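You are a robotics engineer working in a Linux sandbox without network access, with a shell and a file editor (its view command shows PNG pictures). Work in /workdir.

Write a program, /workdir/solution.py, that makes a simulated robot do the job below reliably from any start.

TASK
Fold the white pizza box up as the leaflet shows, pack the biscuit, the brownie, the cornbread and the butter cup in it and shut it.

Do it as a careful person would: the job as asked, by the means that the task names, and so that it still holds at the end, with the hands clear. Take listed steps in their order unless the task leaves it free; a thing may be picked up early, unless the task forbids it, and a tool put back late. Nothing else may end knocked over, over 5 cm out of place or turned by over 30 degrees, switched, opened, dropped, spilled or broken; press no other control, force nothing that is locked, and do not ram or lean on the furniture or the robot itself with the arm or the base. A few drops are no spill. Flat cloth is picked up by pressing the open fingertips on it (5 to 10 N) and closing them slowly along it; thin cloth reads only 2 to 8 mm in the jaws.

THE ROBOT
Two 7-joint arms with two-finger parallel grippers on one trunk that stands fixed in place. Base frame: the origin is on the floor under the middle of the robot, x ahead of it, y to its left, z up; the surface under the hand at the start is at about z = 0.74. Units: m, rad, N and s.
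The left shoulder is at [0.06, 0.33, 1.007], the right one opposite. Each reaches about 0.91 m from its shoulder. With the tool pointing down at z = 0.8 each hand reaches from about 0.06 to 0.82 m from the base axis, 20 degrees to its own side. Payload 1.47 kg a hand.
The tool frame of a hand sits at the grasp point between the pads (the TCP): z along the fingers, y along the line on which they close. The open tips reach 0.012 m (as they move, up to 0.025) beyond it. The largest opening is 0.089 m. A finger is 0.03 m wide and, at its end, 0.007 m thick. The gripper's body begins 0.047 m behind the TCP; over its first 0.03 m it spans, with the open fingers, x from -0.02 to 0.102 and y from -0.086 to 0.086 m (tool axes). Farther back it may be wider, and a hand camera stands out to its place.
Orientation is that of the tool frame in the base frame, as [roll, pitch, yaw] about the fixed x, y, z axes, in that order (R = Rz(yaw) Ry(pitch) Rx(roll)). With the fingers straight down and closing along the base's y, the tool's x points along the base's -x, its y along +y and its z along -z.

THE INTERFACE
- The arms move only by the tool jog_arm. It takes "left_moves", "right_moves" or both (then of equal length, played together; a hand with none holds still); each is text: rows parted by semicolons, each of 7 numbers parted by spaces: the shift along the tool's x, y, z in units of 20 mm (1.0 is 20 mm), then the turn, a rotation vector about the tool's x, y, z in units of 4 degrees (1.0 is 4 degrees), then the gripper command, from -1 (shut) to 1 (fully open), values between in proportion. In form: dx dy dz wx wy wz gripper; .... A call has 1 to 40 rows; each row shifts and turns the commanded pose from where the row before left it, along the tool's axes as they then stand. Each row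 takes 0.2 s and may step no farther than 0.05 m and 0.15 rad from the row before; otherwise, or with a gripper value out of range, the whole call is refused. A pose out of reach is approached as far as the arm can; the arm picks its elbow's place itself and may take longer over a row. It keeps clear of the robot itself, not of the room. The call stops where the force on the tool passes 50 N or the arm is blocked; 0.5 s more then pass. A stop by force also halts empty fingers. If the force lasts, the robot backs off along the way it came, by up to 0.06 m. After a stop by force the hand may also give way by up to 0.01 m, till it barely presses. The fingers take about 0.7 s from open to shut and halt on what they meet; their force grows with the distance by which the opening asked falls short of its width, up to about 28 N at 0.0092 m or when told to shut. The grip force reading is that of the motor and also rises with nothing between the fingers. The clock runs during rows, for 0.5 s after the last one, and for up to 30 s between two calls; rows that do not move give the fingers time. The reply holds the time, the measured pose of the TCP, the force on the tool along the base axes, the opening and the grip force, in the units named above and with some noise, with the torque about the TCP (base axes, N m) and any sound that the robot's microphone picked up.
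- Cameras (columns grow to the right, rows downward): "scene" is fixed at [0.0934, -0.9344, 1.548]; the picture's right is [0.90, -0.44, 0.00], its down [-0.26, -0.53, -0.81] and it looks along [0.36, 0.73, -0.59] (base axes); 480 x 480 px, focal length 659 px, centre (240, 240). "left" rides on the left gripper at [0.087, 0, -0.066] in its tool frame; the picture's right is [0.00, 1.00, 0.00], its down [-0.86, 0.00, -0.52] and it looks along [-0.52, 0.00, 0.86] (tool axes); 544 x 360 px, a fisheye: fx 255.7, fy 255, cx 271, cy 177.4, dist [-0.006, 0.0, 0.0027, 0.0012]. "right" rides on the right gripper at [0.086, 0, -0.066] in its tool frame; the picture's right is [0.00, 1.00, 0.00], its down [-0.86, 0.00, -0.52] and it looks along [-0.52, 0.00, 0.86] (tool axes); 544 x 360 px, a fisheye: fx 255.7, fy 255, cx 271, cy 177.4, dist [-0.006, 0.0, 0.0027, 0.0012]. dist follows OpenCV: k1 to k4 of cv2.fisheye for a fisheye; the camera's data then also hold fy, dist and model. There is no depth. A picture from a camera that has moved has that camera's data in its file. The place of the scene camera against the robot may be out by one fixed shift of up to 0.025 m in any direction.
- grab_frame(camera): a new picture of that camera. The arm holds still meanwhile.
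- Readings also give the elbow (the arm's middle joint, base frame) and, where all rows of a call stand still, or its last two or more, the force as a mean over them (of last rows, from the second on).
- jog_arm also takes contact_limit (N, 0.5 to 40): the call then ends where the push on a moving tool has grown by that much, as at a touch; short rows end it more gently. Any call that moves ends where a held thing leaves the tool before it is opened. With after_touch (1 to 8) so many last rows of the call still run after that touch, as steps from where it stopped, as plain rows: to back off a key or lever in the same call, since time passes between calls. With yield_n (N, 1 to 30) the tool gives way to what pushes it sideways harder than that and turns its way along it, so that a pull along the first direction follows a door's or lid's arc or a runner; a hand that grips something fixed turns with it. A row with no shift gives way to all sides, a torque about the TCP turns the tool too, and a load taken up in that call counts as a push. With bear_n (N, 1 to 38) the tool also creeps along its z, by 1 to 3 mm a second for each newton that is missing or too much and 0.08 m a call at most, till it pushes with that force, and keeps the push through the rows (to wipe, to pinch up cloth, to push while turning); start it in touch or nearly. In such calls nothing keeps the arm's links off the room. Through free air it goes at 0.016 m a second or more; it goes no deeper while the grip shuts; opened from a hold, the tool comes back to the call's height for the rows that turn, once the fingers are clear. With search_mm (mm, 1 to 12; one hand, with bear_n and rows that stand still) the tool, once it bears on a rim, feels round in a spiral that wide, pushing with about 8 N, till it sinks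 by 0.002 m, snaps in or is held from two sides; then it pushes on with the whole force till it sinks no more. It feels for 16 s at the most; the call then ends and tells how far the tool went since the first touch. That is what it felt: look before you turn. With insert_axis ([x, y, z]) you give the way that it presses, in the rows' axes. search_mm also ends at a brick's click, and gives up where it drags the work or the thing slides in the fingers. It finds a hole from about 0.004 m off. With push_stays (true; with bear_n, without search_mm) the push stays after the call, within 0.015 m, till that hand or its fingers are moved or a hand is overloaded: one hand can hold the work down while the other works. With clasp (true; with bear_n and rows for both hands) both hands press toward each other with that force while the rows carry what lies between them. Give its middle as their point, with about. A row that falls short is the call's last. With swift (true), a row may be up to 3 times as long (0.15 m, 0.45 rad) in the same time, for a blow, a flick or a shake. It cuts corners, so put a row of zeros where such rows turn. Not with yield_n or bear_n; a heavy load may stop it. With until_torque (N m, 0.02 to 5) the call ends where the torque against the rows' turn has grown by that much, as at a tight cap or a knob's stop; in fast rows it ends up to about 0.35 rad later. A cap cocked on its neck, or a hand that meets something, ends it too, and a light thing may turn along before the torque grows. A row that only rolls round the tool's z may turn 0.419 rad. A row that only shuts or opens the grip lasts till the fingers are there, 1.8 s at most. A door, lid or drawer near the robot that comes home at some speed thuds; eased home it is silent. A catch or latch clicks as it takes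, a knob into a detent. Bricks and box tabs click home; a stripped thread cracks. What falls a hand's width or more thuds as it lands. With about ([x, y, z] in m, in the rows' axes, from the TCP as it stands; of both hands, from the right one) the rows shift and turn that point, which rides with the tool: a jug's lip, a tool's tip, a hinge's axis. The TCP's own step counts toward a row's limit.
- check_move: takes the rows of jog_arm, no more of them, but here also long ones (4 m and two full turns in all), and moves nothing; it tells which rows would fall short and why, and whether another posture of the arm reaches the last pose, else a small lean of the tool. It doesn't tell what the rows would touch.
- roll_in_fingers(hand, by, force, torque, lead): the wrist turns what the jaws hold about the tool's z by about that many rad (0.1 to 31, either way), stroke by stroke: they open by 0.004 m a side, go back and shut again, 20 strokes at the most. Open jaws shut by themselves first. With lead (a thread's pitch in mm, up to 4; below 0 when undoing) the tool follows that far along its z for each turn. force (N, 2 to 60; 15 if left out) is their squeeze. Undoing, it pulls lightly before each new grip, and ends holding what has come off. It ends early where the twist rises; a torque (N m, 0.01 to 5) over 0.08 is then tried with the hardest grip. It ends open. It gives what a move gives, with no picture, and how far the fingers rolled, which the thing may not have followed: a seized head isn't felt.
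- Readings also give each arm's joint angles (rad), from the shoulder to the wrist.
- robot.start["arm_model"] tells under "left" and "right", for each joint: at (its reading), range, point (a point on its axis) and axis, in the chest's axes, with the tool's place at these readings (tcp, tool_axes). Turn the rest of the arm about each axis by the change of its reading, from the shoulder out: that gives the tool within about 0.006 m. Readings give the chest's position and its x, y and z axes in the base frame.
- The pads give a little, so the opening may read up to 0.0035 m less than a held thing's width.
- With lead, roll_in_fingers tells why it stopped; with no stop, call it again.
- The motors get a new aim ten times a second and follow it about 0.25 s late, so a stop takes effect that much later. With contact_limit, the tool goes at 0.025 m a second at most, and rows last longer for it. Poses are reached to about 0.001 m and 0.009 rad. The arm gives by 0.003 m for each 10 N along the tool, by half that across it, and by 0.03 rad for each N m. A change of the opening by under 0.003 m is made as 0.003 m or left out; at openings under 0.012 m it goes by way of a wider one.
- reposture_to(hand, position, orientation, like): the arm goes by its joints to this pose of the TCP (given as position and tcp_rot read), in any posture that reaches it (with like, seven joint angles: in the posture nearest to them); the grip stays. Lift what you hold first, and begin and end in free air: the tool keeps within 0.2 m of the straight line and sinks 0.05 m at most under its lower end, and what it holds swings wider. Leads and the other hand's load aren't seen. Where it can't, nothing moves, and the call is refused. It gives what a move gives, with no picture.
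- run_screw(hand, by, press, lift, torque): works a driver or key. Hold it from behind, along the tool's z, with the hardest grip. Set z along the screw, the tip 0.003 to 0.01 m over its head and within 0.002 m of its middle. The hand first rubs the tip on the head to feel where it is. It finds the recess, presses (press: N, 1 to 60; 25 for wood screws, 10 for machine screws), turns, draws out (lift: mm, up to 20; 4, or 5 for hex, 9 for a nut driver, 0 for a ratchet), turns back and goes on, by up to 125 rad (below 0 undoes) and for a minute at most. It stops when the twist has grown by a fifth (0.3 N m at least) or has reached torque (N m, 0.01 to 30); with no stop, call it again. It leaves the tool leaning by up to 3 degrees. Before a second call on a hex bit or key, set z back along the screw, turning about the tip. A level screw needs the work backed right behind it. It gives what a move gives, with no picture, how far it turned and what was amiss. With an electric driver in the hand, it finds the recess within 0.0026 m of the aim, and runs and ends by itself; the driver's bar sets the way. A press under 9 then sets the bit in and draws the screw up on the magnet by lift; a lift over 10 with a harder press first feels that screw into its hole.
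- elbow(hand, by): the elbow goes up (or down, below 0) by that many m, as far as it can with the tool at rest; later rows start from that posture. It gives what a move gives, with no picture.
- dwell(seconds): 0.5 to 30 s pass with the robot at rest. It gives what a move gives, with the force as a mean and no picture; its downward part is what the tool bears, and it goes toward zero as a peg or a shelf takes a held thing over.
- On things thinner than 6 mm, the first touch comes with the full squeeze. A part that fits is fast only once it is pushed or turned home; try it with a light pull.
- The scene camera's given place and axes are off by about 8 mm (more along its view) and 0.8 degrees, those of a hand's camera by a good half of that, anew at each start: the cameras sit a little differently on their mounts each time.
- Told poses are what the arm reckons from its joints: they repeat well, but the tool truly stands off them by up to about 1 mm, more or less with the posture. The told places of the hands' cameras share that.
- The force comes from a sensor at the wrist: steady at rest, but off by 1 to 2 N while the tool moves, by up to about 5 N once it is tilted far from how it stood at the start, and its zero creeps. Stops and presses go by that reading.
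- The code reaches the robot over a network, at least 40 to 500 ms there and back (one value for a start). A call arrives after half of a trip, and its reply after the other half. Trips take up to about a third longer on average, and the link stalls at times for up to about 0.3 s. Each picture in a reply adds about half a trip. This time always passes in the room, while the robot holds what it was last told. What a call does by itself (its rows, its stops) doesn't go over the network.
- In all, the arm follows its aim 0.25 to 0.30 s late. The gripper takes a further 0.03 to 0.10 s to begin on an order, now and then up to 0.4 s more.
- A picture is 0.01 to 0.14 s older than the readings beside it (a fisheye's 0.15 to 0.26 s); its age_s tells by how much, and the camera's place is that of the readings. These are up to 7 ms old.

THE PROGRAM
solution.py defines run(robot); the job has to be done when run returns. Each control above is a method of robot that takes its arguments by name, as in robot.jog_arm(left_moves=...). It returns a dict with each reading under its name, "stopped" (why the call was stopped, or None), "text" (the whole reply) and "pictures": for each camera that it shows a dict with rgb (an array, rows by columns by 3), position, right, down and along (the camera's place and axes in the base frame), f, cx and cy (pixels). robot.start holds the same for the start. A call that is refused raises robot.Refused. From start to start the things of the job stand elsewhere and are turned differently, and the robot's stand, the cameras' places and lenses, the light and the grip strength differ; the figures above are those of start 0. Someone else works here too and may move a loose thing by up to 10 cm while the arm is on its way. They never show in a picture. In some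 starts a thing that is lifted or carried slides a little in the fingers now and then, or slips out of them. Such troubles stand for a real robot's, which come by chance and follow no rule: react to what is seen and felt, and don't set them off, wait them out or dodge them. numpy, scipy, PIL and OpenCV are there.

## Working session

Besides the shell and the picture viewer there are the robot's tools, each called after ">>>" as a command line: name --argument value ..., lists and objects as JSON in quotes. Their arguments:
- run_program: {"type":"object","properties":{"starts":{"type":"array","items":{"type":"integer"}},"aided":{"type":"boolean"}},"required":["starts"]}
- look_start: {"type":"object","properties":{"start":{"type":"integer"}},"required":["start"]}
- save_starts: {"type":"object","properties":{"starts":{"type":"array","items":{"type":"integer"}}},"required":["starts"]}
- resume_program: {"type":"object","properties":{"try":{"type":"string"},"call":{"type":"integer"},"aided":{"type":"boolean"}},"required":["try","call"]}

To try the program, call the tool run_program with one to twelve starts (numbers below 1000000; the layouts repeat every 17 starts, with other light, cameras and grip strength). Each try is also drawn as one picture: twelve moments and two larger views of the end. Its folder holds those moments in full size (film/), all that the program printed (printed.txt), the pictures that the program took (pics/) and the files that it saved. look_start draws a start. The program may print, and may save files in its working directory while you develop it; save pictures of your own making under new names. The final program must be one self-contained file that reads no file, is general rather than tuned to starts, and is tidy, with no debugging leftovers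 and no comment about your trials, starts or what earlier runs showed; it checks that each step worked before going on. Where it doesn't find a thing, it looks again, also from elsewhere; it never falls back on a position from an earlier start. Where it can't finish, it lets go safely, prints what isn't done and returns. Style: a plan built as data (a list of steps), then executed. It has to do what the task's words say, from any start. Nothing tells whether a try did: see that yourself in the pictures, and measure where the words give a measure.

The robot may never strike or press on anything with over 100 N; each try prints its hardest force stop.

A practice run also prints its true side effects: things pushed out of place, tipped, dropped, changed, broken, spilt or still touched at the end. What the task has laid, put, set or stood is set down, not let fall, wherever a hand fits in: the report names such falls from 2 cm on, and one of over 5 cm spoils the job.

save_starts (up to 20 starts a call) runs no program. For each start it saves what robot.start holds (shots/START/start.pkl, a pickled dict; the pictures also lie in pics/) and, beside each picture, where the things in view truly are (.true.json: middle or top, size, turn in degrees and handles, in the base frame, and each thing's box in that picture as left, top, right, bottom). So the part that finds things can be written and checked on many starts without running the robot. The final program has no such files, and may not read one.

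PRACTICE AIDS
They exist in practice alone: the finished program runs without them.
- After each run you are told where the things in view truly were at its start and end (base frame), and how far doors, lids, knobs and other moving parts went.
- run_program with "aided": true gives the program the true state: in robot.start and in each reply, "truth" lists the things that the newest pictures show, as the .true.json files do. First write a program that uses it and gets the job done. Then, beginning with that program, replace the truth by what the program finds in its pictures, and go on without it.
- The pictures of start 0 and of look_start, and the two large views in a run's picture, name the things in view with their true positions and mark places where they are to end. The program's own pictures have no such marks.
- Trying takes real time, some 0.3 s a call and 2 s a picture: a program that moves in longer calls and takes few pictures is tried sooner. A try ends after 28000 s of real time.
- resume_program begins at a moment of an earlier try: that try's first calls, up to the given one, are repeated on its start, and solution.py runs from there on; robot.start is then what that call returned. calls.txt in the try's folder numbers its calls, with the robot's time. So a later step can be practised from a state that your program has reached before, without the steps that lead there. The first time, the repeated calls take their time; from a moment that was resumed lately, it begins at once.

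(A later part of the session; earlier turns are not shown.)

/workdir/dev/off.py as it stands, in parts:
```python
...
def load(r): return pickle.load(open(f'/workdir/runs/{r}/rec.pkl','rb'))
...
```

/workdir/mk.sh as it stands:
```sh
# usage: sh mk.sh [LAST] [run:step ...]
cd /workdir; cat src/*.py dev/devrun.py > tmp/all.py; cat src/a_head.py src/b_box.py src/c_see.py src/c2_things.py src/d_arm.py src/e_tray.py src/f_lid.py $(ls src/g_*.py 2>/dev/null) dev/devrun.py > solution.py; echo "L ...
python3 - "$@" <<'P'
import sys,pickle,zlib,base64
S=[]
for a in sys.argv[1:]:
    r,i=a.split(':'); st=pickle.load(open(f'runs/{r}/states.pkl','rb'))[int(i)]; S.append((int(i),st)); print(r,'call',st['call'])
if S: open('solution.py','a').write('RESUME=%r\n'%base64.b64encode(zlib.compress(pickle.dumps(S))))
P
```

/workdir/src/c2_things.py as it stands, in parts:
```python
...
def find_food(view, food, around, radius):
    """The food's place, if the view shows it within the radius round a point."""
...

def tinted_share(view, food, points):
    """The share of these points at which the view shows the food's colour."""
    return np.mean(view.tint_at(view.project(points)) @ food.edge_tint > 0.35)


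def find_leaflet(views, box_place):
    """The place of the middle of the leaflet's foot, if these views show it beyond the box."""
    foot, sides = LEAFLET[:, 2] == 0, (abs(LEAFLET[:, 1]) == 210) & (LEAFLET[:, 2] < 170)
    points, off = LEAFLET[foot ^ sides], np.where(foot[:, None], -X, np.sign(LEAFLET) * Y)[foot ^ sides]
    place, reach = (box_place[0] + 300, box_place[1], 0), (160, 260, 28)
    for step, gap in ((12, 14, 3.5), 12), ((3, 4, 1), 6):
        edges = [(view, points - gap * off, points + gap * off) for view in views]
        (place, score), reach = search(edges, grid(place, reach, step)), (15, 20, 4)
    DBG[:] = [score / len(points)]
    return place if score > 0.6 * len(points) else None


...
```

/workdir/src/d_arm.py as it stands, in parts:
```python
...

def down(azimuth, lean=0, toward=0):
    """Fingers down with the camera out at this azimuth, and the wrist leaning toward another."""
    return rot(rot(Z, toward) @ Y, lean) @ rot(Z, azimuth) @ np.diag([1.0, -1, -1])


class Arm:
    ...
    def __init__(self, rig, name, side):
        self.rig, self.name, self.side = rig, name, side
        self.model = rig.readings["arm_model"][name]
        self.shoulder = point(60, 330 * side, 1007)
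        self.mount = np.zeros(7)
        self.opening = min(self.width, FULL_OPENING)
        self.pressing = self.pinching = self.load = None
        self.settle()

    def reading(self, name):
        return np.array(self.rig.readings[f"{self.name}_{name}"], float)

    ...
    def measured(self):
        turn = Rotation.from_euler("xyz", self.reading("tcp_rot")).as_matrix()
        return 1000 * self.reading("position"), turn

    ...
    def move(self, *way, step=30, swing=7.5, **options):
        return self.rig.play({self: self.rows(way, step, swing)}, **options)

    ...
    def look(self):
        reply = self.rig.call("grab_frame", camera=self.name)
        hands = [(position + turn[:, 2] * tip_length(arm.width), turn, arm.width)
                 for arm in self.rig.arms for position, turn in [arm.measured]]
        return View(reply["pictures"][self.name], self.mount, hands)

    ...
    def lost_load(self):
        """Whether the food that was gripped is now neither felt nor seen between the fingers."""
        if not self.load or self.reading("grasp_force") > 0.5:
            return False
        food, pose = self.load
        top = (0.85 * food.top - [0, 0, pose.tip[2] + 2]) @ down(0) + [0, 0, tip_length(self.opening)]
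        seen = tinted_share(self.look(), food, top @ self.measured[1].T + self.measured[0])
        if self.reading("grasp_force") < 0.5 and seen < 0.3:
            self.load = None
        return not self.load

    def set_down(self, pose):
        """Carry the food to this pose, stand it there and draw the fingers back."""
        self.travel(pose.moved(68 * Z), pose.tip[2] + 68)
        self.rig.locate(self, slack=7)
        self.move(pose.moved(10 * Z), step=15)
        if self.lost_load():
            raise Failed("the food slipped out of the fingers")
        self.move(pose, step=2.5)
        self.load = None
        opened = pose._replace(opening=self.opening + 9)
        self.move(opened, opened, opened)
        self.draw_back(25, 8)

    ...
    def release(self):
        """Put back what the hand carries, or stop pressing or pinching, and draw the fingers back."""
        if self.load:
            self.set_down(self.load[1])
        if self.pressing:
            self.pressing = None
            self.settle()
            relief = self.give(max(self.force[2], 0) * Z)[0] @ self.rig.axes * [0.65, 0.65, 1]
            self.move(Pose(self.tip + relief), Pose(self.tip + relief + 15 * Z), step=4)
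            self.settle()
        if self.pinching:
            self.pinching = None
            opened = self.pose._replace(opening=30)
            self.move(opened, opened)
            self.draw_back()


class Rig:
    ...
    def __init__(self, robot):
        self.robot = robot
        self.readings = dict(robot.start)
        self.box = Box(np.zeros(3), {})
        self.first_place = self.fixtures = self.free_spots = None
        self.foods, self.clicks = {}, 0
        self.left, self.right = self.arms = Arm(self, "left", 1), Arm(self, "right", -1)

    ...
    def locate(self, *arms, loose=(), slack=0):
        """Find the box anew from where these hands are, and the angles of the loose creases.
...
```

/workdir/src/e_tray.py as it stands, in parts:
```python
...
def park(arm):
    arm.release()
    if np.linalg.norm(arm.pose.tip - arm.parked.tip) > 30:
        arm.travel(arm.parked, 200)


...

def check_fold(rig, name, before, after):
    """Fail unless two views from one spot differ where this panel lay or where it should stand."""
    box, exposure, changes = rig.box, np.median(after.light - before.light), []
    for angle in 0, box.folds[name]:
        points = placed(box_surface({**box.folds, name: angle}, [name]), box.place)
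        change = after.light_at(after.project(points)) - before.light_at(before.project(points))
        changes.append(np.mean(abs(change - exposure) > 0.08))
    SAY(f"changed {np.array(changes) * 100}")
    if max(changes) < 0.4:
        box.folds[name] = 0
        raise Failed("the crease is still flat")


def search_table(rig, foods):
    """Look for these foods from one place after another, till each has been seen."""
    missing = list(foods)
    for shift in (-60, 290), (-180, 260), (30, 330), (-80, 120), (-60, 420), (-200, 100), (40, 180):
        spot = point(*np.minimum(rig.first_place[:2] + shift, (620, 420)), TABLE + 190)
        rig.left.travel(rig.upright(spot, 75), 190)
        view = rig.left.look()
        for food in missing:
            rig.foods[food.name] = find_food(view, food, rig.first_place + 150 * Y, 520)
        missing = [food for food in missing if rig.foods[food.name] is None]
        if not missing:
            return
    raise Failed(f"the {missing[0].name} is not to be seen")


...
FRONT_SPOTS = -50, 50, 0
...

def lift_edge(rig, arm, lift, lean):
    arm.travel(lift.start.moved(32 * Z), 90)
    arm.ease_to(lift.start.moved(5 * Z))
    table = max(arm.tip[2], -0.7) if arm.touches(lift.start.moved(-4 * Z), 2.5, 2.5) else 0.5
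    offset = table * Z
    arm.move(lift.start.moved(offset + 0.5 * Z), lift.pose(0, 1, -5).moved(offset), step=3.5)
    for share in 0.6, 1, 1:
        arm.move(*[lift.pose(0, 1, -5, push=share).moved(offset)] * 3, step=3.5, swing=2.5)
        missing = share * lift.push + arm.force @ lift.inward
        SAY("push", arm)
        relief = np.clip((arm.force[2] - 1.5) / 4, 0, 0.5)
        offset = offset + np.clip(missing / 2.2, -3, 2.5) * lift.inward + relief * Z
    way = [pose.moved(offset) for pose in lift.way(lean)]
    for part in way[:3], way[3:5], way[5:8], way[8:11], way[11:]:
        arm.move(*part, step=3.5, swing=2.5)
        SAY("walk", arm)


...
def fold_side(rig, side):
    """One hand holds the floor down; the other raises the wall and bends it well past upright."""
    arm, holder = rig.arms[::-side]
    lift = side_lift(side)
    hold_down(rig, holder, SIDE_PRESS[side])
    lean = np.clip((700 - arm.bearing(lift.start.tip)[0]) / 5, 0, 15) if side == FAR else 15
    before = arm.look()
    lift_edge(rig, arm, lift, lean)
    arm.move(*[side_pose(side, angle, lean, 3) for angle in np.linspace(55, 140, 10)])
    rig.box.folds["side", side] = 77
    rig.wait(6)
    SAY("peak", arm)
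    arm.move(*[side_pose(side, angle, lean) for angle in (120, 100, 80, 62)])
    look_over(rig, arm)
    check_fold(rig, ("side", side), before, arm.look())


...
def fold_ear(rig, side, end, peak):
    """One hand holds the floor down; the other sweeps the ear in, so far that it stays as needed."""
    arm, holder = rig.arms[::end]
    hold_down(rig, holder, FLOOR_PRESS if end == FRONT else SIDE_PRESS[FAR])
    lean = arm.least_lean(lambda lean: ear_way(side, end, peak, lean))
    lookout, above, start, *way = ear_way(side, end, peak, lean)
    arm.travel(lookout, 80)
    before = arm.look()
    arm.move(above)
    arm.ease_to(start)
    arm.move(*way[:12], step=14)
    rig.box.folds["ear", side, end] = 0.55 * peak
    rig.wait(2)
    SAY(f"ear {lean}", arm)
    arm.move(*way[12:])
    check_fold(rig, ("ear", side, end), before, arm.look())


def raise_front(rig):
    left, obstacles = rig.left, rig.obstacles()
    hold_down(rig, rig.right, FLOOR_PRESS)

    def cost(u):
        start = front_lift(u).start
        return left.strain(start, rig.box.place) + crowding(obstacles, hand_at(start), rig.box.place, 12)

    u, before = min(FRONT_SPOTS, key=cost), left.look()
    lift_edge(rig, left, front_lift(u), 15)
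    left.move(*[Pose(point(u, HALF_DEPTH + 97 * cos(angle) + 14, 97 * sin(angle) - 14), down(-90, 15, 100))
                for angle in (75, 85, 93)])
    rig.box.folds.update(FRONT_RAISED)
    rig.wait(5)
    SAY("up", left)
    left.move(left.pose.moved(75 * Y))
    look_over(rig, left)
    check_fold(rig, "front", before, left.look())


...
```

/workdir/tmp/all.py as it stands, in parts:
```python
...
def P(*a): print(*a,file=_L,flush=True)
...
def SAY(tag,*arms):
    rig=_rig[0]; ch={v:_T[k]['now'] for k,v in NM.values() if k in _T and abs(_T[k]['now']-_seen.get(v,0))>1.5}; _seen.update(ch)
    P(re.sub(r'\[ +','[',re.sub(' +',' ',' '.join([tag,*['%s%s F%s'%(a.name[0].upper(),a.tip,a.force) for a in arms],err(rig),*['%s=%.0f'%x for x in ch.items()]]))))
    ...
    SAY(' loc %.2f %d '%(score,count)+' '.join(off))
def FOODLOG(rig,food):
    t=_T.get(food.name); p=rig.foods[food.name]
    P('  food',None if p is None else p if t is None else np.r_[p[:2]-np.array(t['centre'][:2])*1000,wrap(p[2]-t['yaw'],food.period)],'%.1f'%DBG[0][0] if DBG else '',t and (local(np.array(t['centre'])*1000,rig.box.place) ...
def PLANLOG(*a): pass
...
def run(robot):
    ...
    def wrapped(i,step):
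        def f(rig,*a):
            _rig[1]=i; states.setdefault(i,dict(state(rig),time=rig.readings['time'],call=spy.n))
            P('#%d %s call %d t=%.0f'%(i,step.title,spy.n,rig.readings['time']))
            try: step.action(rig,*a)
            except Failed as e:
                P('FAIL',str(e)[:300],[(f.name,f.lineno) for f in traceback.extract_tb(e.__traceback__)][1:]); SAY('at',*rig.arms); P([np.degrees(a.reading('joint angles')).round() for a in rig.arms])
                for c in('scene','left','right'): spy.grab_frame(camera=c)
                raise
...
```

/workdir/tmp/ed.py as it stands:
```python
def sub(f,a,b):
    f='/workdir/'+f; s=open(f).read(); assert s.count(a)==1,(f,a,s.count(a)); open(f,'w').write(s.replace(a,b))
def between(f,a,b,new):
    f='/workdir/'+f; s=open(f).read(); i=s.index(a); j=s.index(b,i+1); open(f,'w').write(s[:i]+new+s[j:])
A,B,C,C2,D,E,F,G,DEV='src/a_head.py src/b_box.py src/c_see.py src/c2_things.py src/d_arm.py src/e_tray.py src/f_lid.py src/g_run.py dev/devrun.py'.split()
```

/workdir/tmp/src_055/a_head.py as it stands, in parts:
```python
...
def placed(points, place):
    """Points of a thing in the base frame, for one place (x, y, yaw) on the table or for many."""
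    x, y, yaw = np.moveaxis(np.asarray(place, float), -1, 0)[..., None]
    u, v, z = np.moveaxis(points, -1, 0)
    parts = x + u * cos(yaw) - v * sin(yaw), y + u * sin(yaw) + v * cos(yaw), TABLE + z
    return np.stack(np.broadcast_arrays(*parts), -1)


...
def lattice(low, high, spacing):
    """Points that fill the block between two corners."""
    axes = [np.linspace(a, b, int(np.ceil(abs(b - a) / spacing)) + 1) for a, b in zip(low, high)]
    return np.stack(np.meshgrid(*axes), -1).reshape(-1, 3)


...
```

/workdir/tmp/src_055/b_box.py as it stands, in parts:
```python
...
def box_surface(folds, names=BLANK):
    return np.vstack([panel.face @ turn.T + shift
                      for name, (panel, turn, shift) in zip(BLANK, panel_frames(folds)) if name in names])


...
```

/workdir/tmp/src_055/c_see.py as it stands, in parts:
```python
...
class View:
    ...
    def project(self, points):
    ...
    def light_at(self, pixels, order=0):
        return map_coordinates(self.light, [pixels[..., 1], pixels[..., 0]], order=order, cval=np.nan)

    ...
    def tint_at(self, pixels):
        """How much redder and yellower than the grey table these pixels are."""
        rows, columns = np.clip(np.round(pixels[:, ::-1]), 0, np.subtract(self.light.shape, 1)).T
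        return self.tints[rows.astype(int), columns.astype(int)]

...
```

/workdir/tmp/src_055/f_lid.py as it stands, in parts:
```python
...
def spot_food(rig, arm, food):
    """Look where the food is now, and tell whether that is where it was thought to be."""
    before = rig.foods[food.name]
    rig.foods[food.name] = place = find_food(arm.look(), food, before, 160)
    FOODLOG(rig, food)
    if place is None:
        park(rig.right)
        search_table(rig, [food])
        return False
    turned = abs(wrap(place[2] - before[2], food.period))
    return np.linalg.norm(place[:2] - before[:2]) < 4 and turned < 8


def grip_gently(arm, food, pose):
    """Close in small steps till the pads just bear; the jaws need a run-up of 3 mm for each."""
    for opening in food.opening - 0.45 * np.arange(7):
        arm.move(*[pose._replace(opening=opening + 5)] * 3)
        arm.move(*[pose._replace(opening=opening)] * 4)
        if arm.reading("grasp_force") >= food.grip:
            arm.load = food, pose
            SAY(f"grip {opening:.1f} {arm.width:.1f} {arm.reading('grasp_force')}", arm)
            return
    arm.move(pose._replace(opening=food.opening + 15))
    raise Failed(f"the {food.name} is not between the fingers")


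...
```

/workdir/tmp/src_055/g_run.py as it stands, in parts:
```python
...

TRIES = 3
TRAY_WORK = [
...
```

View /workdir/tmp/a.png

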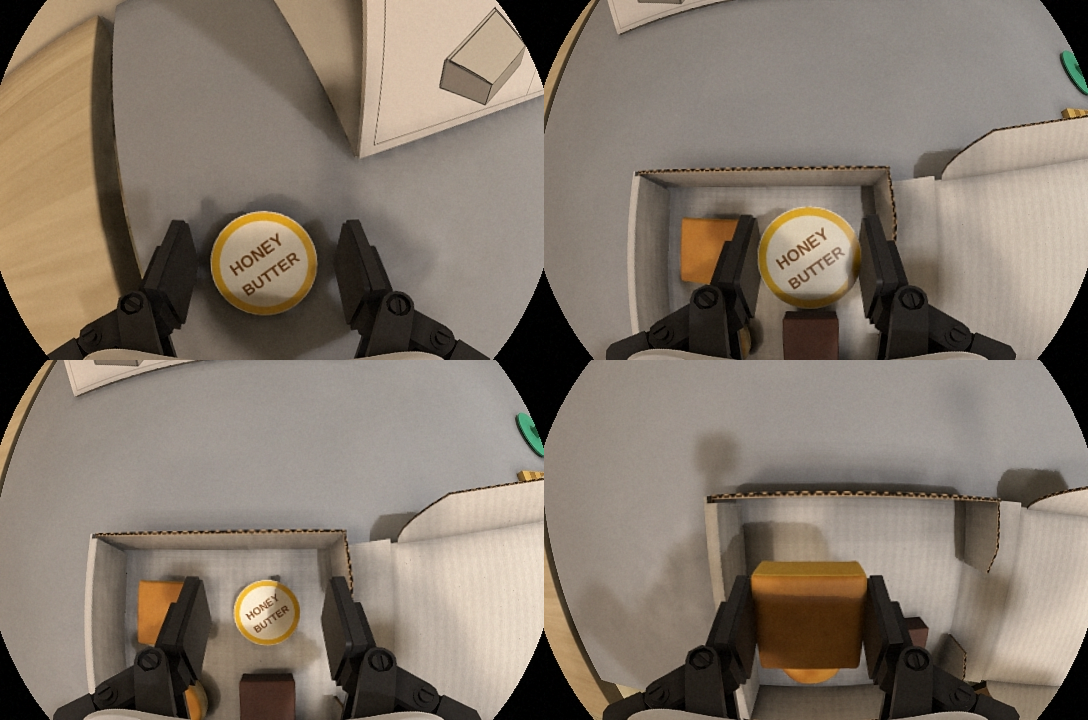

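```bash
cd /workdir && python3 - <<'P'
exec(open('tmp/ed.py').read())
between(C2,'def tinted_share(','def find_leaflet(','''def food_rim(food, place):
    """Points just inside the edge of the food's top."""
    return placed(food.top[np.linalg.norm(food.top[:, :2], axis=1) > 20] * (0.88, 0.88, 1), place)


def shows_food(view, food, rim):
    """Whether the view shows the food's colour along this rim, or along one a few mm off it."""
    return any(np.mean(view.tint_at(view.project(rim + shift)) @ food.edge_tint > 0.3) > 0.8
               for shift in lattice((-3, -3, -4), (3, 3, 2), 2))


''')
between(D,'        food, pose = self.load\n','            self.load = None\n        return not','''        position, turn = self.measured
        seen = shows_food(self.look(), self.load.food, position + self.load.rim @ turn.T)
        if self.reading("grasp_force") < 0.5 and not seen:
''')
sub(D,'self.set_down(self.load[1])','self.set_down(self.load.source)')
sub(D,'def down(azimuth,','''class Load(NamedTuple):
    """A food in the fingers, its rim in the tool's frame and the pose at which it was taken."""
    food: Food
    rim: np.ndarray
    source: Pose


def down(azimuth,''')
sub(F,'''            arm.load = food, pose
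''','''            position, turn = arm.measured
            arm.load = Load(food, (food_rim(food, rig.foods[food.name]) - position) @ turn, pose)
''')
between(F,'    before = rig.foods[food.name]\n','    turned = abs(','''    before, view = rig.foods[food.name], arm.look()
    place = find_food(view, food, before, 160)
    FOODLOG(rig, food, place, view)
    if place is None:
        if shows_food(view, food, food_rim(food, before)):
            return True
        park(rig.right)
        search_table(rig, [food])
        return False
    rig.foods[food.name] = place
''')
between(E,'        for food in missing:\n','        if not missing:','''        for food in list(missing):
            place = find_food(view, food, rig.first_place + 150 * Y, 520)
            if place is not None:
                rig.foods[food.name] = place
                missing = [other for other in missing if other is not food]
''')
between(E,'def check_fold(','    SAY(f"changed','''def note_flat(rig, arm, name):
    """Keep a view of this panel from before the first try to fold it."""
    if name not in rig.flat_views:
        rig.flat_views[name] = arm.look(), rig.box.place


def check_fold(rig, arm, name):
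    """Fail unless the view differs from the noted one where this panel lay or where it should stand."""
    box, changes = rig.box, []
    (before, old_place), after = rig.flat_views[name], arm.look()
    exposure = np.median(after.light - before.light)
    for angle in 0, box.folds[name]:
        points = box_surface({**box.folds, name: angle}, [name])
        change = (after.light_at(after.project(placed(points, box.place)))
                  - before.light_at(before.project(placed(points, old_place))))
        changes.append(np.mean(abs(change - exposure) > 0.08))
''')
sub(E,'''    before = arm.look()
    lift_edge(''','''    note_flat(rig, arm, ("side", side))
    lift_edge(''')
sub(E,'check_fold(rig, ("side", side), before, arm.look())','check_fold(rig, arm, ("side", side))')
sub(E,'''    before = arm.look()
    arm.move(above)''','''    note_flat(rig, arm, ("ear", side, end))
    arm.move(above)''')
sub(E,'check_fold(rig, ("ear", side, end), before, arm.look())','check_fold(rig, arm, ("ear", side, end))')
sub(E,'''    u, before = min(FRONT_SPOTS, key=cost), left.look()
''','''    u = min(FRONT_SPOTS, key=cost)
    note_flat(rig, left, "front")
''')
sub(E,'check_fold(rig, "front", before, left.look())','check_fold(rig, left, "front")')
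sub(E,'def lift_edge(rig, arm, lift, lean):\n','def lift_edge(arm, lift, lean):\n    """Feel for the table beside the edge, build the push up and walk the edge upward."""\n')
sub(E,'lift_edge(rig, arm, lift, lean)','lift_edge(arm, lift, lean)'); sub(E,'lift_edge(rig, left,','lift_edge(left,')
sub(D,'self.foods, self.clicks = {}, 0','self.foods, self.flat_views, self.clicks = {}, {}, 0')
sub(D,'''        self.rig.locate(self, slack=7)
''','''        self.rig.locate(self, slack=7)
        SAY(f"held {shows_food(self.look(), self.load.food, self.measured[0] + self.load.rim @ self.measured[1].T)} {self.reading('grasp_force')}")
''')
sub(G,'TRIES = 3','TRIES = 4')
sub(DEV,'''def FOODLOG(rig,food):
    t=_T.get(food.name); p=rig.foods[food.name]
''','''def FOODLOG(rig,food,p,view):
    t=_T.get(food.name)
    if p is None: _rec.append(dict(food=food.name,hands=[view.hands],pics=[view.picture],mounts=[view.mount.copy()],place=rig.box.place,folds=dict(rig.box.folds),truth=dict(_T),got=rig.box.place,step=_rig[1]))
''')
sub(DEV,"""P('#%d %s call %d t=%.0f'%(i,step.title,spy.n,rig.readings['time']))""","""P('#%d %s call %d t=%.0f'%(i,step.title,spy.n,rig.readings['time']),*[','.join('%.0f'%x for x in np.degrees(a.reading('joint angles'))[::2]) for a in rig.arms])""")
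P
cat > lf.sh <<'E'
# brief digest of runs
cd /workdir; for d in runs/$1; do echo == $d $(grep -c '^#' $d/log.txt) steps $(tail -1 $d/calls.txt | cut -d' ' -f1-2); awk '/^#/{s=$1} /^FAIL|^EXC|^at |^unwound|food None|held False|!!.*(stopped|reach|blocked|thud|crack)/{print s, $0}' $d/log.txt | grep -v "contact\|touch" | sed -E 's/ e\[[^]]*\]//' | cut -c1-230 | head -${2:-14}; grep '^ loc' $d/log.txt | awk '$2<0.5{printf "%s ",$2} END{print ""}'; done
E
sh mk.sh; python3 dev/fake2.py "[1]"
```

```text
1 [0. 0. 0.] [-20. 10. -15.] | l0/0 EXC NameError("name 'rig' is not defined") [('execute', 1690), ('f', 1765), ('pack', 1513), ('carry', 1490), ('grip_gently', 1460)]
time 536
survey:953  q7 162(#1)
fold_wing:1358  q7 146(#1)
```

```bash
cd /workdir && python3 - <<'P'
exec(open('tmp/ed.py').read())
sub(F,'def grip_gently(arm,','def grip_gently(rig, arm,'); sub(F,'    grip_gently(arm,','    grip_gently(rig, arm,')
P
sh mk.sh; python3 dev/fake2.py "[1]"
```

```text
1 | l0/0 r5/0 r16/10 l29/20
time 760
survey:953  q7 162(#1)
fold_wing:1358  q7 146(#1)
```

>>> run_program --starts '[18,23,24,26,27,28,29,30,31,32,33]' --aided true

```text
start 18: the program ran to its end; ended at 877 s after 379 calls; force stops 0; side effects: none; picture: runs/056_start18/film.png
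truly, at the start (base frame, m): white pizza box middle [0.519, -0.238, 0.741], turned -167.0 degrees; biscuit middle [0.406, 0.048, 0.752], turned 105.0 degrees; white pizza box inside top [0.519, -0.24, 0.743], turned -167.0 degrees; brownie middle [0.486, 0.056, 0.751], turned -100.0 degrees; cornbread middle [0.65, 0.106, 0.752], turned 122.0 degrees; butter cup middle [0.727, -0.006, 0.75], turned -13.0 degrees; white pizza box back wall middle [0.545, -0.356, 0.741], turned to -0.0 degrees (shut 90.0, open 0.0); white pizza box left back ear middle [0.657, -0.33, 0.741], turned to 0.0 degrees (shut 90.0, open 0.0); white pizza box left side middle [0.632, -0.213, 0.741], turned to 0.0 degrees (shut 90.0, open 0.0); white pizza box lid middle [0.57, -0.469, 0.741], turned to 0.0 degrees (shut 90.0, open 0.0); white pizza box right back ear middle [0.432, -0.38, 0.741], turned to 0.0 degrees (shut 90.0, open 0.0); white pizza box left lid wing middle [0.674, -0.449, 0.741], turned to 0.0 degrees (shut 90.0, open 0.0); white pizza box right side middle [0.406, -0.263, 0.741], turned to 0.0 degrees (shut 90.0, open 0.0); white pizza box right lid wing middle [0.467, -0.495, 0.741], turned to 0.0 degrees (shut 90.0, open 0.0); white pizza box front wall middle [0.492, -0.12, 0.741], turned to -0.0 degrees (shut 90.0, open 0.0); white pizza box left front ear middle [0.605, -0.093, 0.741], turned to -0.0 degrees (shut 90.0, open 0.0)
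truly, at the end (base frame, m): white pizza box inside top [0.493, -0.21, 0.743], turned -180.0 degrees; white pizza box back wall middle [0.493, -0.306, 0.766], turned to 87.5 degrees (shut 90.0, open 0.0); white pizza box lid middle [0.493, -0.215, 0.789], turned to 92.9 degrees (shut 90.0, open 0.0); sausage slice middle [0.566, 0.395, 0.745], turned 60.0 degrees; white pizza box right lid wing middle [0.406, -0.212, 0.77], turned to 87.8 degrees (shut 90.0, open 0.0); sausage slice middle [0.566, 0.475, 0.745], turned 10.0 degrees; white pizza box right side middle [0.402, -0.208, 0.766], turned to 89.8 degrees (shut 90.0, open 0.0); white pizza box left lid wing middle [0.581, -0.212, 0.77], turned to 87.7 degrees (shut 90.0, open 0.0); white pizza box left side middle [0.585, -0.208, 0.766], turned to 89.3 degrees (shut 90.0, open 0.0); white pizza box wall top middle [0.493, -0.115, 0.79], turned to 82.6 degrees (shut 90.0, open 0.0); white pizza box lid flap middle [0.493, -0.123, 0.768], turned to 86.8 degrees (shut 90.0, open 0.0); white pizza box inner wall middle [0.493, -0.118, 0.767], turned to 96.5 degrees (shut 90.0, open 0.0); pick block middle [0.703, 0.435, 0.754], turned 0.0 degrees; white pizza box front wall middle [0.493, -0.111, 0.766], turned to 89.4 degrees (shut 90.0, open 0.0); thyme bunch middle [0.437, -0.721, 0.763], turned -142.0 degrees; small jalapeno middle [0.51, -0.718, 0.764], turned -127.0 degrees
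truly, parts that move: white pizza box back wall turns from 90 (shut) to 0 (open) degrees: -0 at the start, -0.2 to 90.5 on the way, 87.5 at the end; white pizza box left back ear turns from 90 (shut) to 0 (open) degrees: 0 at the start, -2.3 to 155.1 on the way, 90 at the end; white pizza box left side turns from 90 (shut) to 0 (open) degrees: 0 at the start, 0 to 135.5 on the way, 89.3 at the end; white pizza box lid turns from 90 (shut) to 0 (open) degrees: 0 at the start, -1.7 to 92.9 on the way, 92.9 at the end; white pizza box right back ear turns from 90 (shut) to 0 (open) degrees: 0 at the start, -4 to 159.1 on the way, 89.4 at the end; white pizza box left lid wing turns from 90 (shut) to 0 (open) degrees: 0 at the start, 0 to 109 on the way, 87.7 at the end; white pizza box right side turns from 90 (shut) to 0 (open) degrees: 0 at the start, 0 to 136.4 on the way, 89.8 at the end; white pizza box right lid wing turns from 90 (shut) to 0 (open) degrees: 0 at the start, 0 to 102.9 on the way, 87.8 at the end
Could not roll the front wall over the ears: the rolled wall does not lie flat between the fingers.

start 23: the program ran to its end; ended at 669 s after 294 calls; force stops 0; side effects: none; picture: runs/056_start23/film.png
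truly, at the start (base frame, m): white pizza box middle [0.553, -0.237, 0.741], turned -179.0 degrees; biscuit middle [0.346, -0.074, 0.752], turned -74.0 degrees; white pizza box inside top [0.553, -0.238, 0.743], turned -179.0 degrees; brownie middle [0.353, 0.058, 0.751], turned -129.0 degrees; cornbread middle [0.517, 0.037, 0.752], turned 78.0 degrees; butter cup middle [0.673, -0.015, 0.75], turned 46.0 degrees; white pizza box right side middle [0.437, -0.239, 0.741], turned to 0.0 degrees (shut 90.0, open 0.0); white pizza box right back ear middle [0.44, -0.359, 0.741], turned to 0.0 degrees (shut 90.0, open 0.0); white pizza box right front ear middle [0.435, -0.117, 0.741], turned to -0.0 degrees (shut 90.0, open 0.0); white pizza box inner wall middle [0.549, -0.062, 0.741], turned to 0.0 degrees (shut 90.0, open 0.0); white pizza box back wall middle [0.555, -0.358, 0.741], turned to -0.0 degrees (shut 90.0, open 0.0); white pizza box front wall middle [0.55, -0.116, 0.741], turned to -0.0 degrees (shut 90.0, open 0.0); white pizza box wall top middle [0.549, -0.089, 0.741], turned to -0.0 degrees (shut 90.0, open 0.0); sausage slice middle [0.516, 0.395, 0.745], turned 60.0 degrees; white pizza box right lid wing middle [0.452, -0.478, 0.741], turned to 0.0 degrees (shut 90.0, open 0.0); white pizza box left side middle [0.668, -0.234, 0.741], turned to 0.0 degrees (shut 90.0, open 0.0)
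truly, at the end (base frame, m): white pizza box middle [0.542, -0.237, 0.742], turned -179.0 degrees; biscuit middle [0.346, -0.074, 0.752], turned -74.0 degrees; white pizza box inside top [0.542, -0.239, 0.743], turned -179.0 degrees; brownie middle [0.353, 0.058, 0.751], turned -129.0 degrees; cornbread middle [0.517, 0.037, 0.752], turned 78.0 degrees; butter cup middle [0.673, -0.015, 0.75], turned 46.0 degrees; white pizza box right back ear middle [0.474, -0.332, 0.77], turned to 88.7 degrees (shut 90.0, open 0.0); sausage slice middle [0.516, 0.395, 0.745], turned 60.0 degrees; white pizza box right lid wing middle [0.44, -0.478, 0.742], turned to 1.4 degrees (shut 90.0, open 0.0); sausage slice middle [0.516, 0.475, 0.745], turned 10.0 degrees; white pizza box right side middle [0.446, -0.239, 0.765], turned to 79.3 degrees (shut 90.0, open 0.0); white pizza box back wall middle [0.544, -0.358, 0.742], turned to -0.1 degrees (shut 90.0, open 0.0); white pizza box lid middle [0.545, -0.474, 0.741], turned to 0.1 degrees (shut 90.0, open 0.0); white pizza box left back ear middle [0.616, -0.331, 0.772], turned to 86.5 degrees (shut 90.0, open 0.0); pick block middle [0.653, 0.435, 0.754], turned 0.0 degrees; white pizza box lid flap middle [0.547, -0.585, 0.742], turned to 0.0 degrees (shut 90.0, open 0.0)
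truly, parts that move: white pizza box right side turns from 90 (shut) to 0 (open) degrees: 0 at the start, 0 to 136.2 on the way, 79.3 at the end; white pizza box right back ear turns from 90 (shut) to 0 (open) degrees: 0 at the start, -3.5 to 158 on the way, 88.7 at the end; white pizza box right front ear turns from 90 (shut) to 0 (open) degrees: -0 at the start, -3.6 to 114.5 on the way, 72.4 at the end; white pizza box inner wall turns from 90 (shut) to 0 (open) degrees: 0 at the start, 0 to 25.2 on the way, 13.4 at the end; white pizza box back wall turns from 90 (shut) to 0 (open) degrees: -0 at the start, -0.2 to 4.8 on the way, -0.1 at the end; white pizza box front wall turns from 90 (shut) to 0 (open) degrees: -0 at the start, -0 to 90.7 on the way, 36.9 at the end; white pizza box wall top turns from 90 (shut) to 0 (open) degrees: -0 at the start, -0 to 97.6 on the way, 53.2 at the end; white pizza box right lid wing turns from 90 (shut) to 0 (open) degrees: 0 at the start, 0 to 1.4 on the way, 1.4 at the end
Could not roll the front wall over the ears: the rolled wall does not lie flat between the fingers.
Could not roll the front wall over the ears: the rolled wall does not lie flat between the fingers.
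Could not roll the front wall over the ears: the rolled wall does not lie flat between the fingers.
Could not roll the front wall over the ears: the rolled wall does not lie flat between the fingers.

start 24: the program ran to its end; ended at 926 s after 358 calls; force stops 0; side effects: none; picture: runs/056_start24/film.png
truly, at the start (base frame, m): white pizza box middle [0.539, -0.199, 0.741], turned -173.0 degrees; biscuit middle [0.362, 0.042, 0.752], turned -5.0 degrees; white pizza box inside top [0.539, -0.2, 0.743], turned -173.0 degrees; brownie middle [0.566, 0.069, 0.751], turned 75.0 degrees; cornbread middle [0.655, 0.039, 0.752], turned -110.0 degrees; butter cup middle [0.784, 0.098, 0.75], turned 9.0 degrees; white pizza box right side middle [0.424, -0.213, 0.741], turned to 0.0 degrees (shut 90.0, open 0.0); white pizza box right front ear middle [0.409, -0.092, 0.741], turned to -0.0 degrees (shut 90.0, open 0.0); white pizza box front wall middle [0.523, -0.079, 0.741], turned to -0.0 degrees (shut 90.0, open 0.0); white pizza box wall top middle [0.52, -0.052, 0.741], turned to -0.0 degrees (shut 90.0, open 0.0); white pizza box inner wall middle [0.517, -0.025, 0.741], turned to 0.0 degrees (shut 90.0, open 0.0); white pizza box right back ear middle [0.439, -0.332, 0.741], turned to 0.0 degrees (shut 90.0, open 0.0); white pizza box back wall middle [0.554, -0.318, 0.741], turned to -0.0 degrees (shut 90.0, open 0.0); white pizza box left side middle [0.653, -0.184, 0.741], turned to 0.0 degrees (shut 90.0, open 0.0); white pizza box left front ear middle [0.638, -0.063, 0.741], turned to -0.0 degrees (shut 90.0, open 0.0); white pizza box left back ear middle [0.668, -0.304, 0.741], turned to 0.0 degrees (shut 90.0, open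 0.0)
truly, at the end (base frame, m): white pizza box inside top [0.511, -0.17, 0.743], turned -178.0 degrees; sausage slice middle [0.516, 0.445, 0.745], turned 60.0 degrees; white pizza box back wall middle [0.515, -0.266, 0.766], turned to 87.5 degrees (shut 90.0, open 0.0); sausage slice middle [0.516, 0.525, 0.745], turned 10.0 degrees; white pizza box lid middle [0.511, -0.176, 0.789], turned to 92.7 degrees (shut 90.0, open 0.0); white pizza box right lid wing middle [0.423, -0.176, 0.77], turned to 87.7 degrees (shut 90.0, open 0.0); white pizza box right side middle [0.419, -0.172, 0.766], turned to 89.2 degrees (shut 90.0, open 0.0); pick block middle [0.653, 0.485, 0.754], turned 0.0 degrees; small peeled onion middle [0.529, -0.651, 0.77], turned -90.0 degrees; small jalapeno middle [0.459, -0.668, 0.764], turned -127.0 degrees; thyme bunch middle [0.387, -0.671, 0.763], turned -142.0 degrees; white pizza box left lid wing middle [0.599, -0.169, 0.77], turned to 87.7 degrees (shut 90.0, open 0.0); white pizza box left side middle [0.603, -0.165, 0.766], turned to 89.2 degrees (shut 90.0, open 0.0); white pizza box wall top middle [0.508, -0.075, 0.79], turned to 81.4 degrees (shut 90.0, open 0.0); white pizza box lid flap middle [0.508, -0.083, 0.769], turned to 86.9 degrees (shut 90.0, open 0.0); white pizza box inner wall middle [0.508, -0.079, 0.767], turned to 97.7 degrees (shut 90.0, open 0.0)
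truly, parts that move: white pizza box right side turns from 90 (shut) to 0 (open) degrees: 0 at the start, 0 to 136.3 on the way, 89.2 at the end; white pizza box right front ear turns from 90 (shut) to 0 (open) degrees: -0 at the start, -3.7 to 114.3 on the way, 89.6 at the end; white pizza box front wall turns from 90 (shut) to 0 (open) degrees: -0 at the start, -0 to 90.6 on the way, 89.5 at the end; white pizza box wall top turns from 90 (shut) to 0 (open) degrees: -0 at the start, -0 to 97.3 on the way, 81.4 at the end; white pizza box inner wall turns from 90 (shut) to 0 (open) degrees: 0 at the start, 0 to 108.9 on the way, 97.7 at the end; white pizza box right back ear turns from 90 (shut) to 0 (open) degrees: 0 at the start, -3.7 to 160.7 on the way, 89.4 at the end; white pizza box back wall turns from 90 (shut) to 0 (open) degrees: -0 at the start, -0 to 90.5 on the way, 87.5 at the end; white pizza box left side turns from 90 (shut) to 0 (open) degrees: 0 at the start, 0 to 135.5 on the way, 89.2 at the end

start 26: the program ran to its end; ended at 806 s after 361 calls; force stops 0; side effects: none; picture: runs/056_start26/film.png
truly, at the start (base frame, m): white pizza box middle [0.572, -0.25, 0.741], turned 171.0 degrees; biscuit middle [0.495, 0.035, 0.752], turned 25.0 degrees; white pizza box inside top [0.571, -0.251, 0.743], turned 171.0 degrees; brownie middle [0.638, 0.008, 0.751], turned 81.0 degrees; cornbread middle [0.733, 0.001, 0.752], turned -173.0 degrees; butter cup middle [0.826, 0.038, 0.75], turned 12.0 degrees; white pizza box right side middle [0.457, -0.232, 0.741], turned to 0.0 degrees (shut 90.0, open 0.0); white pizza box right back ear middle [0.439, -0.351, 0.741], turned to 0.0 degrees (shut 90.0, open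 0.0); white pizza box right front ear middle [0.476, -0.111, 0.741], turned to -0.0 degrees (shut 90.0, open 0.0); white pizza box back wall middle [0.553, -0.369, 0.741], turned to -0.0 degrees (shut 90.0, open 0.0); white pizza box front wall middle [0.59, -0.13, 0.741], turned to -0.0 degrees (shut 90.0, open 0.0); white pizza box inner wall middle [0.598, -0.076, 0.741], turned to 0.0 degrees (shut 90.0, open 0.0); white pizza box right lid wing middle [0.431, -0.47, 0.741], turned to 0.0 degrees (shut 90.0, open 0.0); white pizza box wall top middle [0.594, -0.103, 0.741], turned to -0.0 degrees (shut 90.0, open 0.0); white pizza box lid middle [0.536, -0.483, 0.741], turned to 0.0 degrees (shut 90.0, open 0.0); sausage slice middle [0.616, 0.395, 0.745], turned 60.0 degrees
truly, at the end (base frame, m): white pizza box inside top [0.557, -0.202, 0.743], turned 174.0 degrees; white pizza box back wall middle [0.547, -0.297, 0.766], turned to 87.6 degrees (shut 90.0, open 0.0); white pizza box right lid wing middle [0.47, -0.195, 0.771], turned to 87.7 degrees (shut 90.0, open 0.0); white pizza box lid middle [0.557, -0.207, 0.789], turned to 92.4 degrees (shut 90.0, open 0.0); white pizza box right side middle [0.466, -0.19, 0.766], turned to 89.5 degrees (shut 90.0, open 0.0); sausage slice middle [0.616, 0.395, 0.745], turned 60.0 degrees; sausage slice middle [0.616, 0.475, 0.745], turned 10.0 degrees; white pizza box left lid wing middle [0.644, -0.213, 0.771], turned to 87.7 degrees (shut 90.0, open 0.0); white pizza box left side middle [0.649, -0.209, 0.766], turned to 89.2 degrees (shut 90.0, open 0.0); white pizza box wall top middle [0.567, -0.107, 0.79], turned to 81.3 degrees (shut 90.0, open 0.0); white pizza box lid flap middle [0.566, -0.115, 0.77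], turned to 87.2 degrees (shut 90.0, open 0.0); white pizza box inner wall middle [0.566, -0.111, 0.767], turned to 97.8 degrees (shut 90.0, open 0.0); white pizza box front wall middle [0.567, -0.104, 0.766], turned to 89.5 degrees (shut 90.0, open 0.0); thyme bunch middle [0.487, -0.721, 0.763], turned -142.0 degrees; pick block middle [0.753, 0.435, 0.754], turned 0.0 degrees; small jalapeno middle [0.559, -0.718, 0.764], turned -127.0 degrees
truly, parts that move: white pizza box right side turns from 90 (shut) to 0 (open) degrees: 0 at the start, 0 to 136.2 on the way, 89.5 at the end; white pizza box right back ear turns from 90 (shut) to 0 (open) degrees: 0 at the start, -3.5 to 158.9 on the way, 89.4 at the end; white pizza box right front ear turns from 90 (shut) to 0 (open) degrees: -0 at the start, -3.5 to 111.9 on the way, 89.6 at the end; white pizza box back wall turns from 90 (shut) to 0 (open) degrees: -0 at the start, -0.1 to 90.5 on the way, 87.6 at the end; white pizza box front wall turns from 90 (shut) to 0 (open) degrees: -0 at the start, -0 to 90.6 on the way, 89.5 at the end; white pizza box inner wall turns from 90 (shut) to 0 (open) degrees: 0 at the start, 0 to 109.2 on the way, 97.8 at the end; white pizza box right lid wing turns from 90 (shut) to 0 (open) degrees: 0 at the start, -0.1 to 99.7 on the way, 87.7 at the end; white pizza box wall top turns from 90 (shut) to 0 (open) degrees: -0 at the start, -0 to 98.2 on the way, 81.3 at the end

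start 27: the program ran to its end; ended at 648 s after 286 calls; force stops 0; side effects: none; picture: runs/056_start27/film.png
truly, at the start (base frame, m): white pizza box middle [0.62, -0.101, 0.741], turned -178.0 degrees; biscuit middle [0.494, 0.133, 0.752], turned 109.0 degrees; white pizza box inside top [0.62, -0.103, 0.743], turned -178.0 degrees; brownie middle [0.57, 0.14, 0.751], turned -98.0 degrees; cornbread middle [0.708, 0.151, 0.752], turned -53.0 degrees; butter cup middle [0.812, 0.116, 0.75], turned 121.0 degrees; white pizza box right side middle [0.504, -0.105, 0.741], turned to 0.0 degrees (shut 90.0, open 0.0); white pizza box right back ear middle [0.508, -0.226, 0.741], turned to 0.0 degrees (shut 90.0, open 0.0); white pizza box right front ear middle [0.5, 0.017, 0.741], turned to -0.0 degrees (shut 90.0, open 0.0); white pizza box back wall middle [0.624, -0.222, 0.741], turned to -0.0 degrees (shut 90.0, open 0.0); white pizza box right lid wing middle [0.522, -0.344, 0.741], turned to 0.0 degrees (shut 90.0, open 0.0); white pizza box front wall middle [0.615, 0.019, 0.741], turned to -0.0 degrees (shut 90.0, open 0.0); white pizza box lid middle [0.628, -0.337, 0.741], turned to 0.0 degrees (shut 90.0, open 0.0); white pizza box wall top middle [0.614, 0.047, 0.741], turned to -0.0 degrees (shut 90.0, open 0.0); white pizza box inner wall middle [0.613, 0.074, 0.741], turned to 0.0 degrees (shut 90.0, open 0.0); white pizza box left side middle [0.735, -0.097, 0.741], turned to 0.0 degrees (shut 90.0, open 0.0)
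truly, at the end (base frame, m): white pizza box middle [0.577, -0.132, 0.742], turned 173.0 degrees; biscuit middle [0.494, 0.133, 0.752], turned 109.0 degrees; white pizza box inside top [0.577, -0.134, 0.743], turned 173.0 degrees; brownie middle [0.57, 0.14, 0.751], turned -98.0 degrees; cornbread middle [0.708, 0.151, 0.752], turned -53.0 degrees; butter cup middle [0.812, 0.116, 0.75], turned 121.0 degrees; white pizza box right lid wing middle [0.442, -0.356, 0.742], turned to 0.2 degrees (shut 90.0, open 0.0); white pizza box lid middle [0.547, -0.366, 0.741], turned to 0.1 degrees (shut 90.0, open 0.0); white pizza box lid flap middle [0.533, -0.476, 0.742], turned to 0.0 degrees (shut 90.0, open 0.0); white pizza box right back ear middle [0.497, -0.215, 0.77], turned to 90.1 degrees (shut 90.0, open 0.0); white pizza box back wall middle [0.562, -0.252, 0.742], turned to -0.2 degrees (shut 90.0, open 0.0); thyme bunch middle [0.487, -0.621, 0.763], turned -142.0 degrees; sausage slice middle [0.616, 0.495, 0.745], turned 60.0 degrees; white pizza box left lid wing middle [0.651, -0.383, 0.742], turned to 0.1 degrees (shut 90.0, open 0.0); small jalapeno middle [0.559, -0.618, 0.764], turned -127.0 degrees; white pizza box left back ear middle [0.637, -0.235, 0.772], turned to 86.3 degrees (shut 90.0, open 0.0)
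truly, parts that move: white pizza box right side turns from 90 (shut) to 0 (open) degrees: 0 at the start, 0 to 136.7 on the way, 79.5 at the end; white pizza box right back ear turns from 90 (shut) to 0 (open) degrees: 0 at the start, -4.5 to 159.9 on the way, 90.1 at the end; white pizza box right front ear turns from 90 (shut) to 0 (open) degrees: -0 at the start, -4.6 to 112.7 on the way, 73 at the end; white pizza box back wall turns from 90 (shut) to 0 (open) degrees: -0 at the start, -0.6 to 0.6 on the way, -0.2 at the end; white pizza box right lid wing turns from 90 (shut) to 0 (open) degrees: 0 at the start, 0 to 0.2 on the way, 0.2 at the end; white pizza box front wall turns from 90 (shut) to 0 (open) degrees: -0 at the start, -0 to 90.6 on the way, 37.5 at the end; white pizza box lid turns from 90 (shut) to 0 (open) degrees: 0 at the start, 0 to 0.1 on the way, 0.1 at the end; white pizza box wall top turns from 90 (shut) to 0 (open) degrees: -0 at the start, -0 to 97.1 on the way, 47.9 at the end
Could not roll the front wall over the ears: the rolled wall does not lie flat between the fingers.
Could not roll the front wall over the ears: the inner wall jams on an ear.
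Could not roll the front wall over the ears: the rolled wall does not lie flat between the fingers.
Could not roll the front wall over the ears: the rolled wall does not lie flat between the fingers.

start 28: the program ran to its end; ended at 880 s after 382 calls; force stops 0; side effects: none; picture: runs/056_start28/film.png
truly, at the start (base frame, m): white pizza box middle [0.547, -0.102, 0.741], turned 143.0 degrees; biscuit middle [0.612, 0.192, 0.752], turned -134.0 degrees; white pizza box inside top [0.546, -0.104, 0.743], turned 143.0 degrees; brownie middle [0.406, 0.199, 0.751], turned 51.0 degrees; cornbread middle [0.706, 0.194, 0.752], turned -120.0 degrees; butter cup middle [0.499, 0.201, 0.75], turned -22.0 degrees; white pizza box right back ear middle [0.383, -0.13, 0.741], turned to 0.0 degrees (shut 90.0, open 0.0); white pizza box right side middle [0.455, -0.033, 0.741], turned to 0.0 degrees (shut 90.0, open 0.0); white pizza box back wall middle [0.475, -0.199, 0.741], turned to -0.0 degrees (shut 90.0, open 0.0); white pizza box right lid wing middle [0.32, -0.232, 0.741], turned to 0.0 degrees (shut 90.0, open 0.0); white pizza box right front ear middle [0.528, 0.065, 0.741], turned to -0.0 degrees (shut 90.0, open 0.0); white pizza box lid middle [0.406, -0.292, 0.741], turned to 0.0 degrees (shut 90.0, open 0.0); white pizza box front wall middle [0.619, -0.005, 0.741], turned to -0.0 degrees (shut 90.0, open 0.0); white pizza box left back ear middle [0.568, -0.268, 0.741], turned to 0.0 degrees (shut 90.0, open 0.0); white pizza box left side middle [0.64, -0.171, 0.741], turned to 0.0 degrees (shut 90.0, open 0.0); white pizza box wall top middle [0.636, 0.017, 0.741], turned to -0.0 degrees (shut 90.0, open 0.0)
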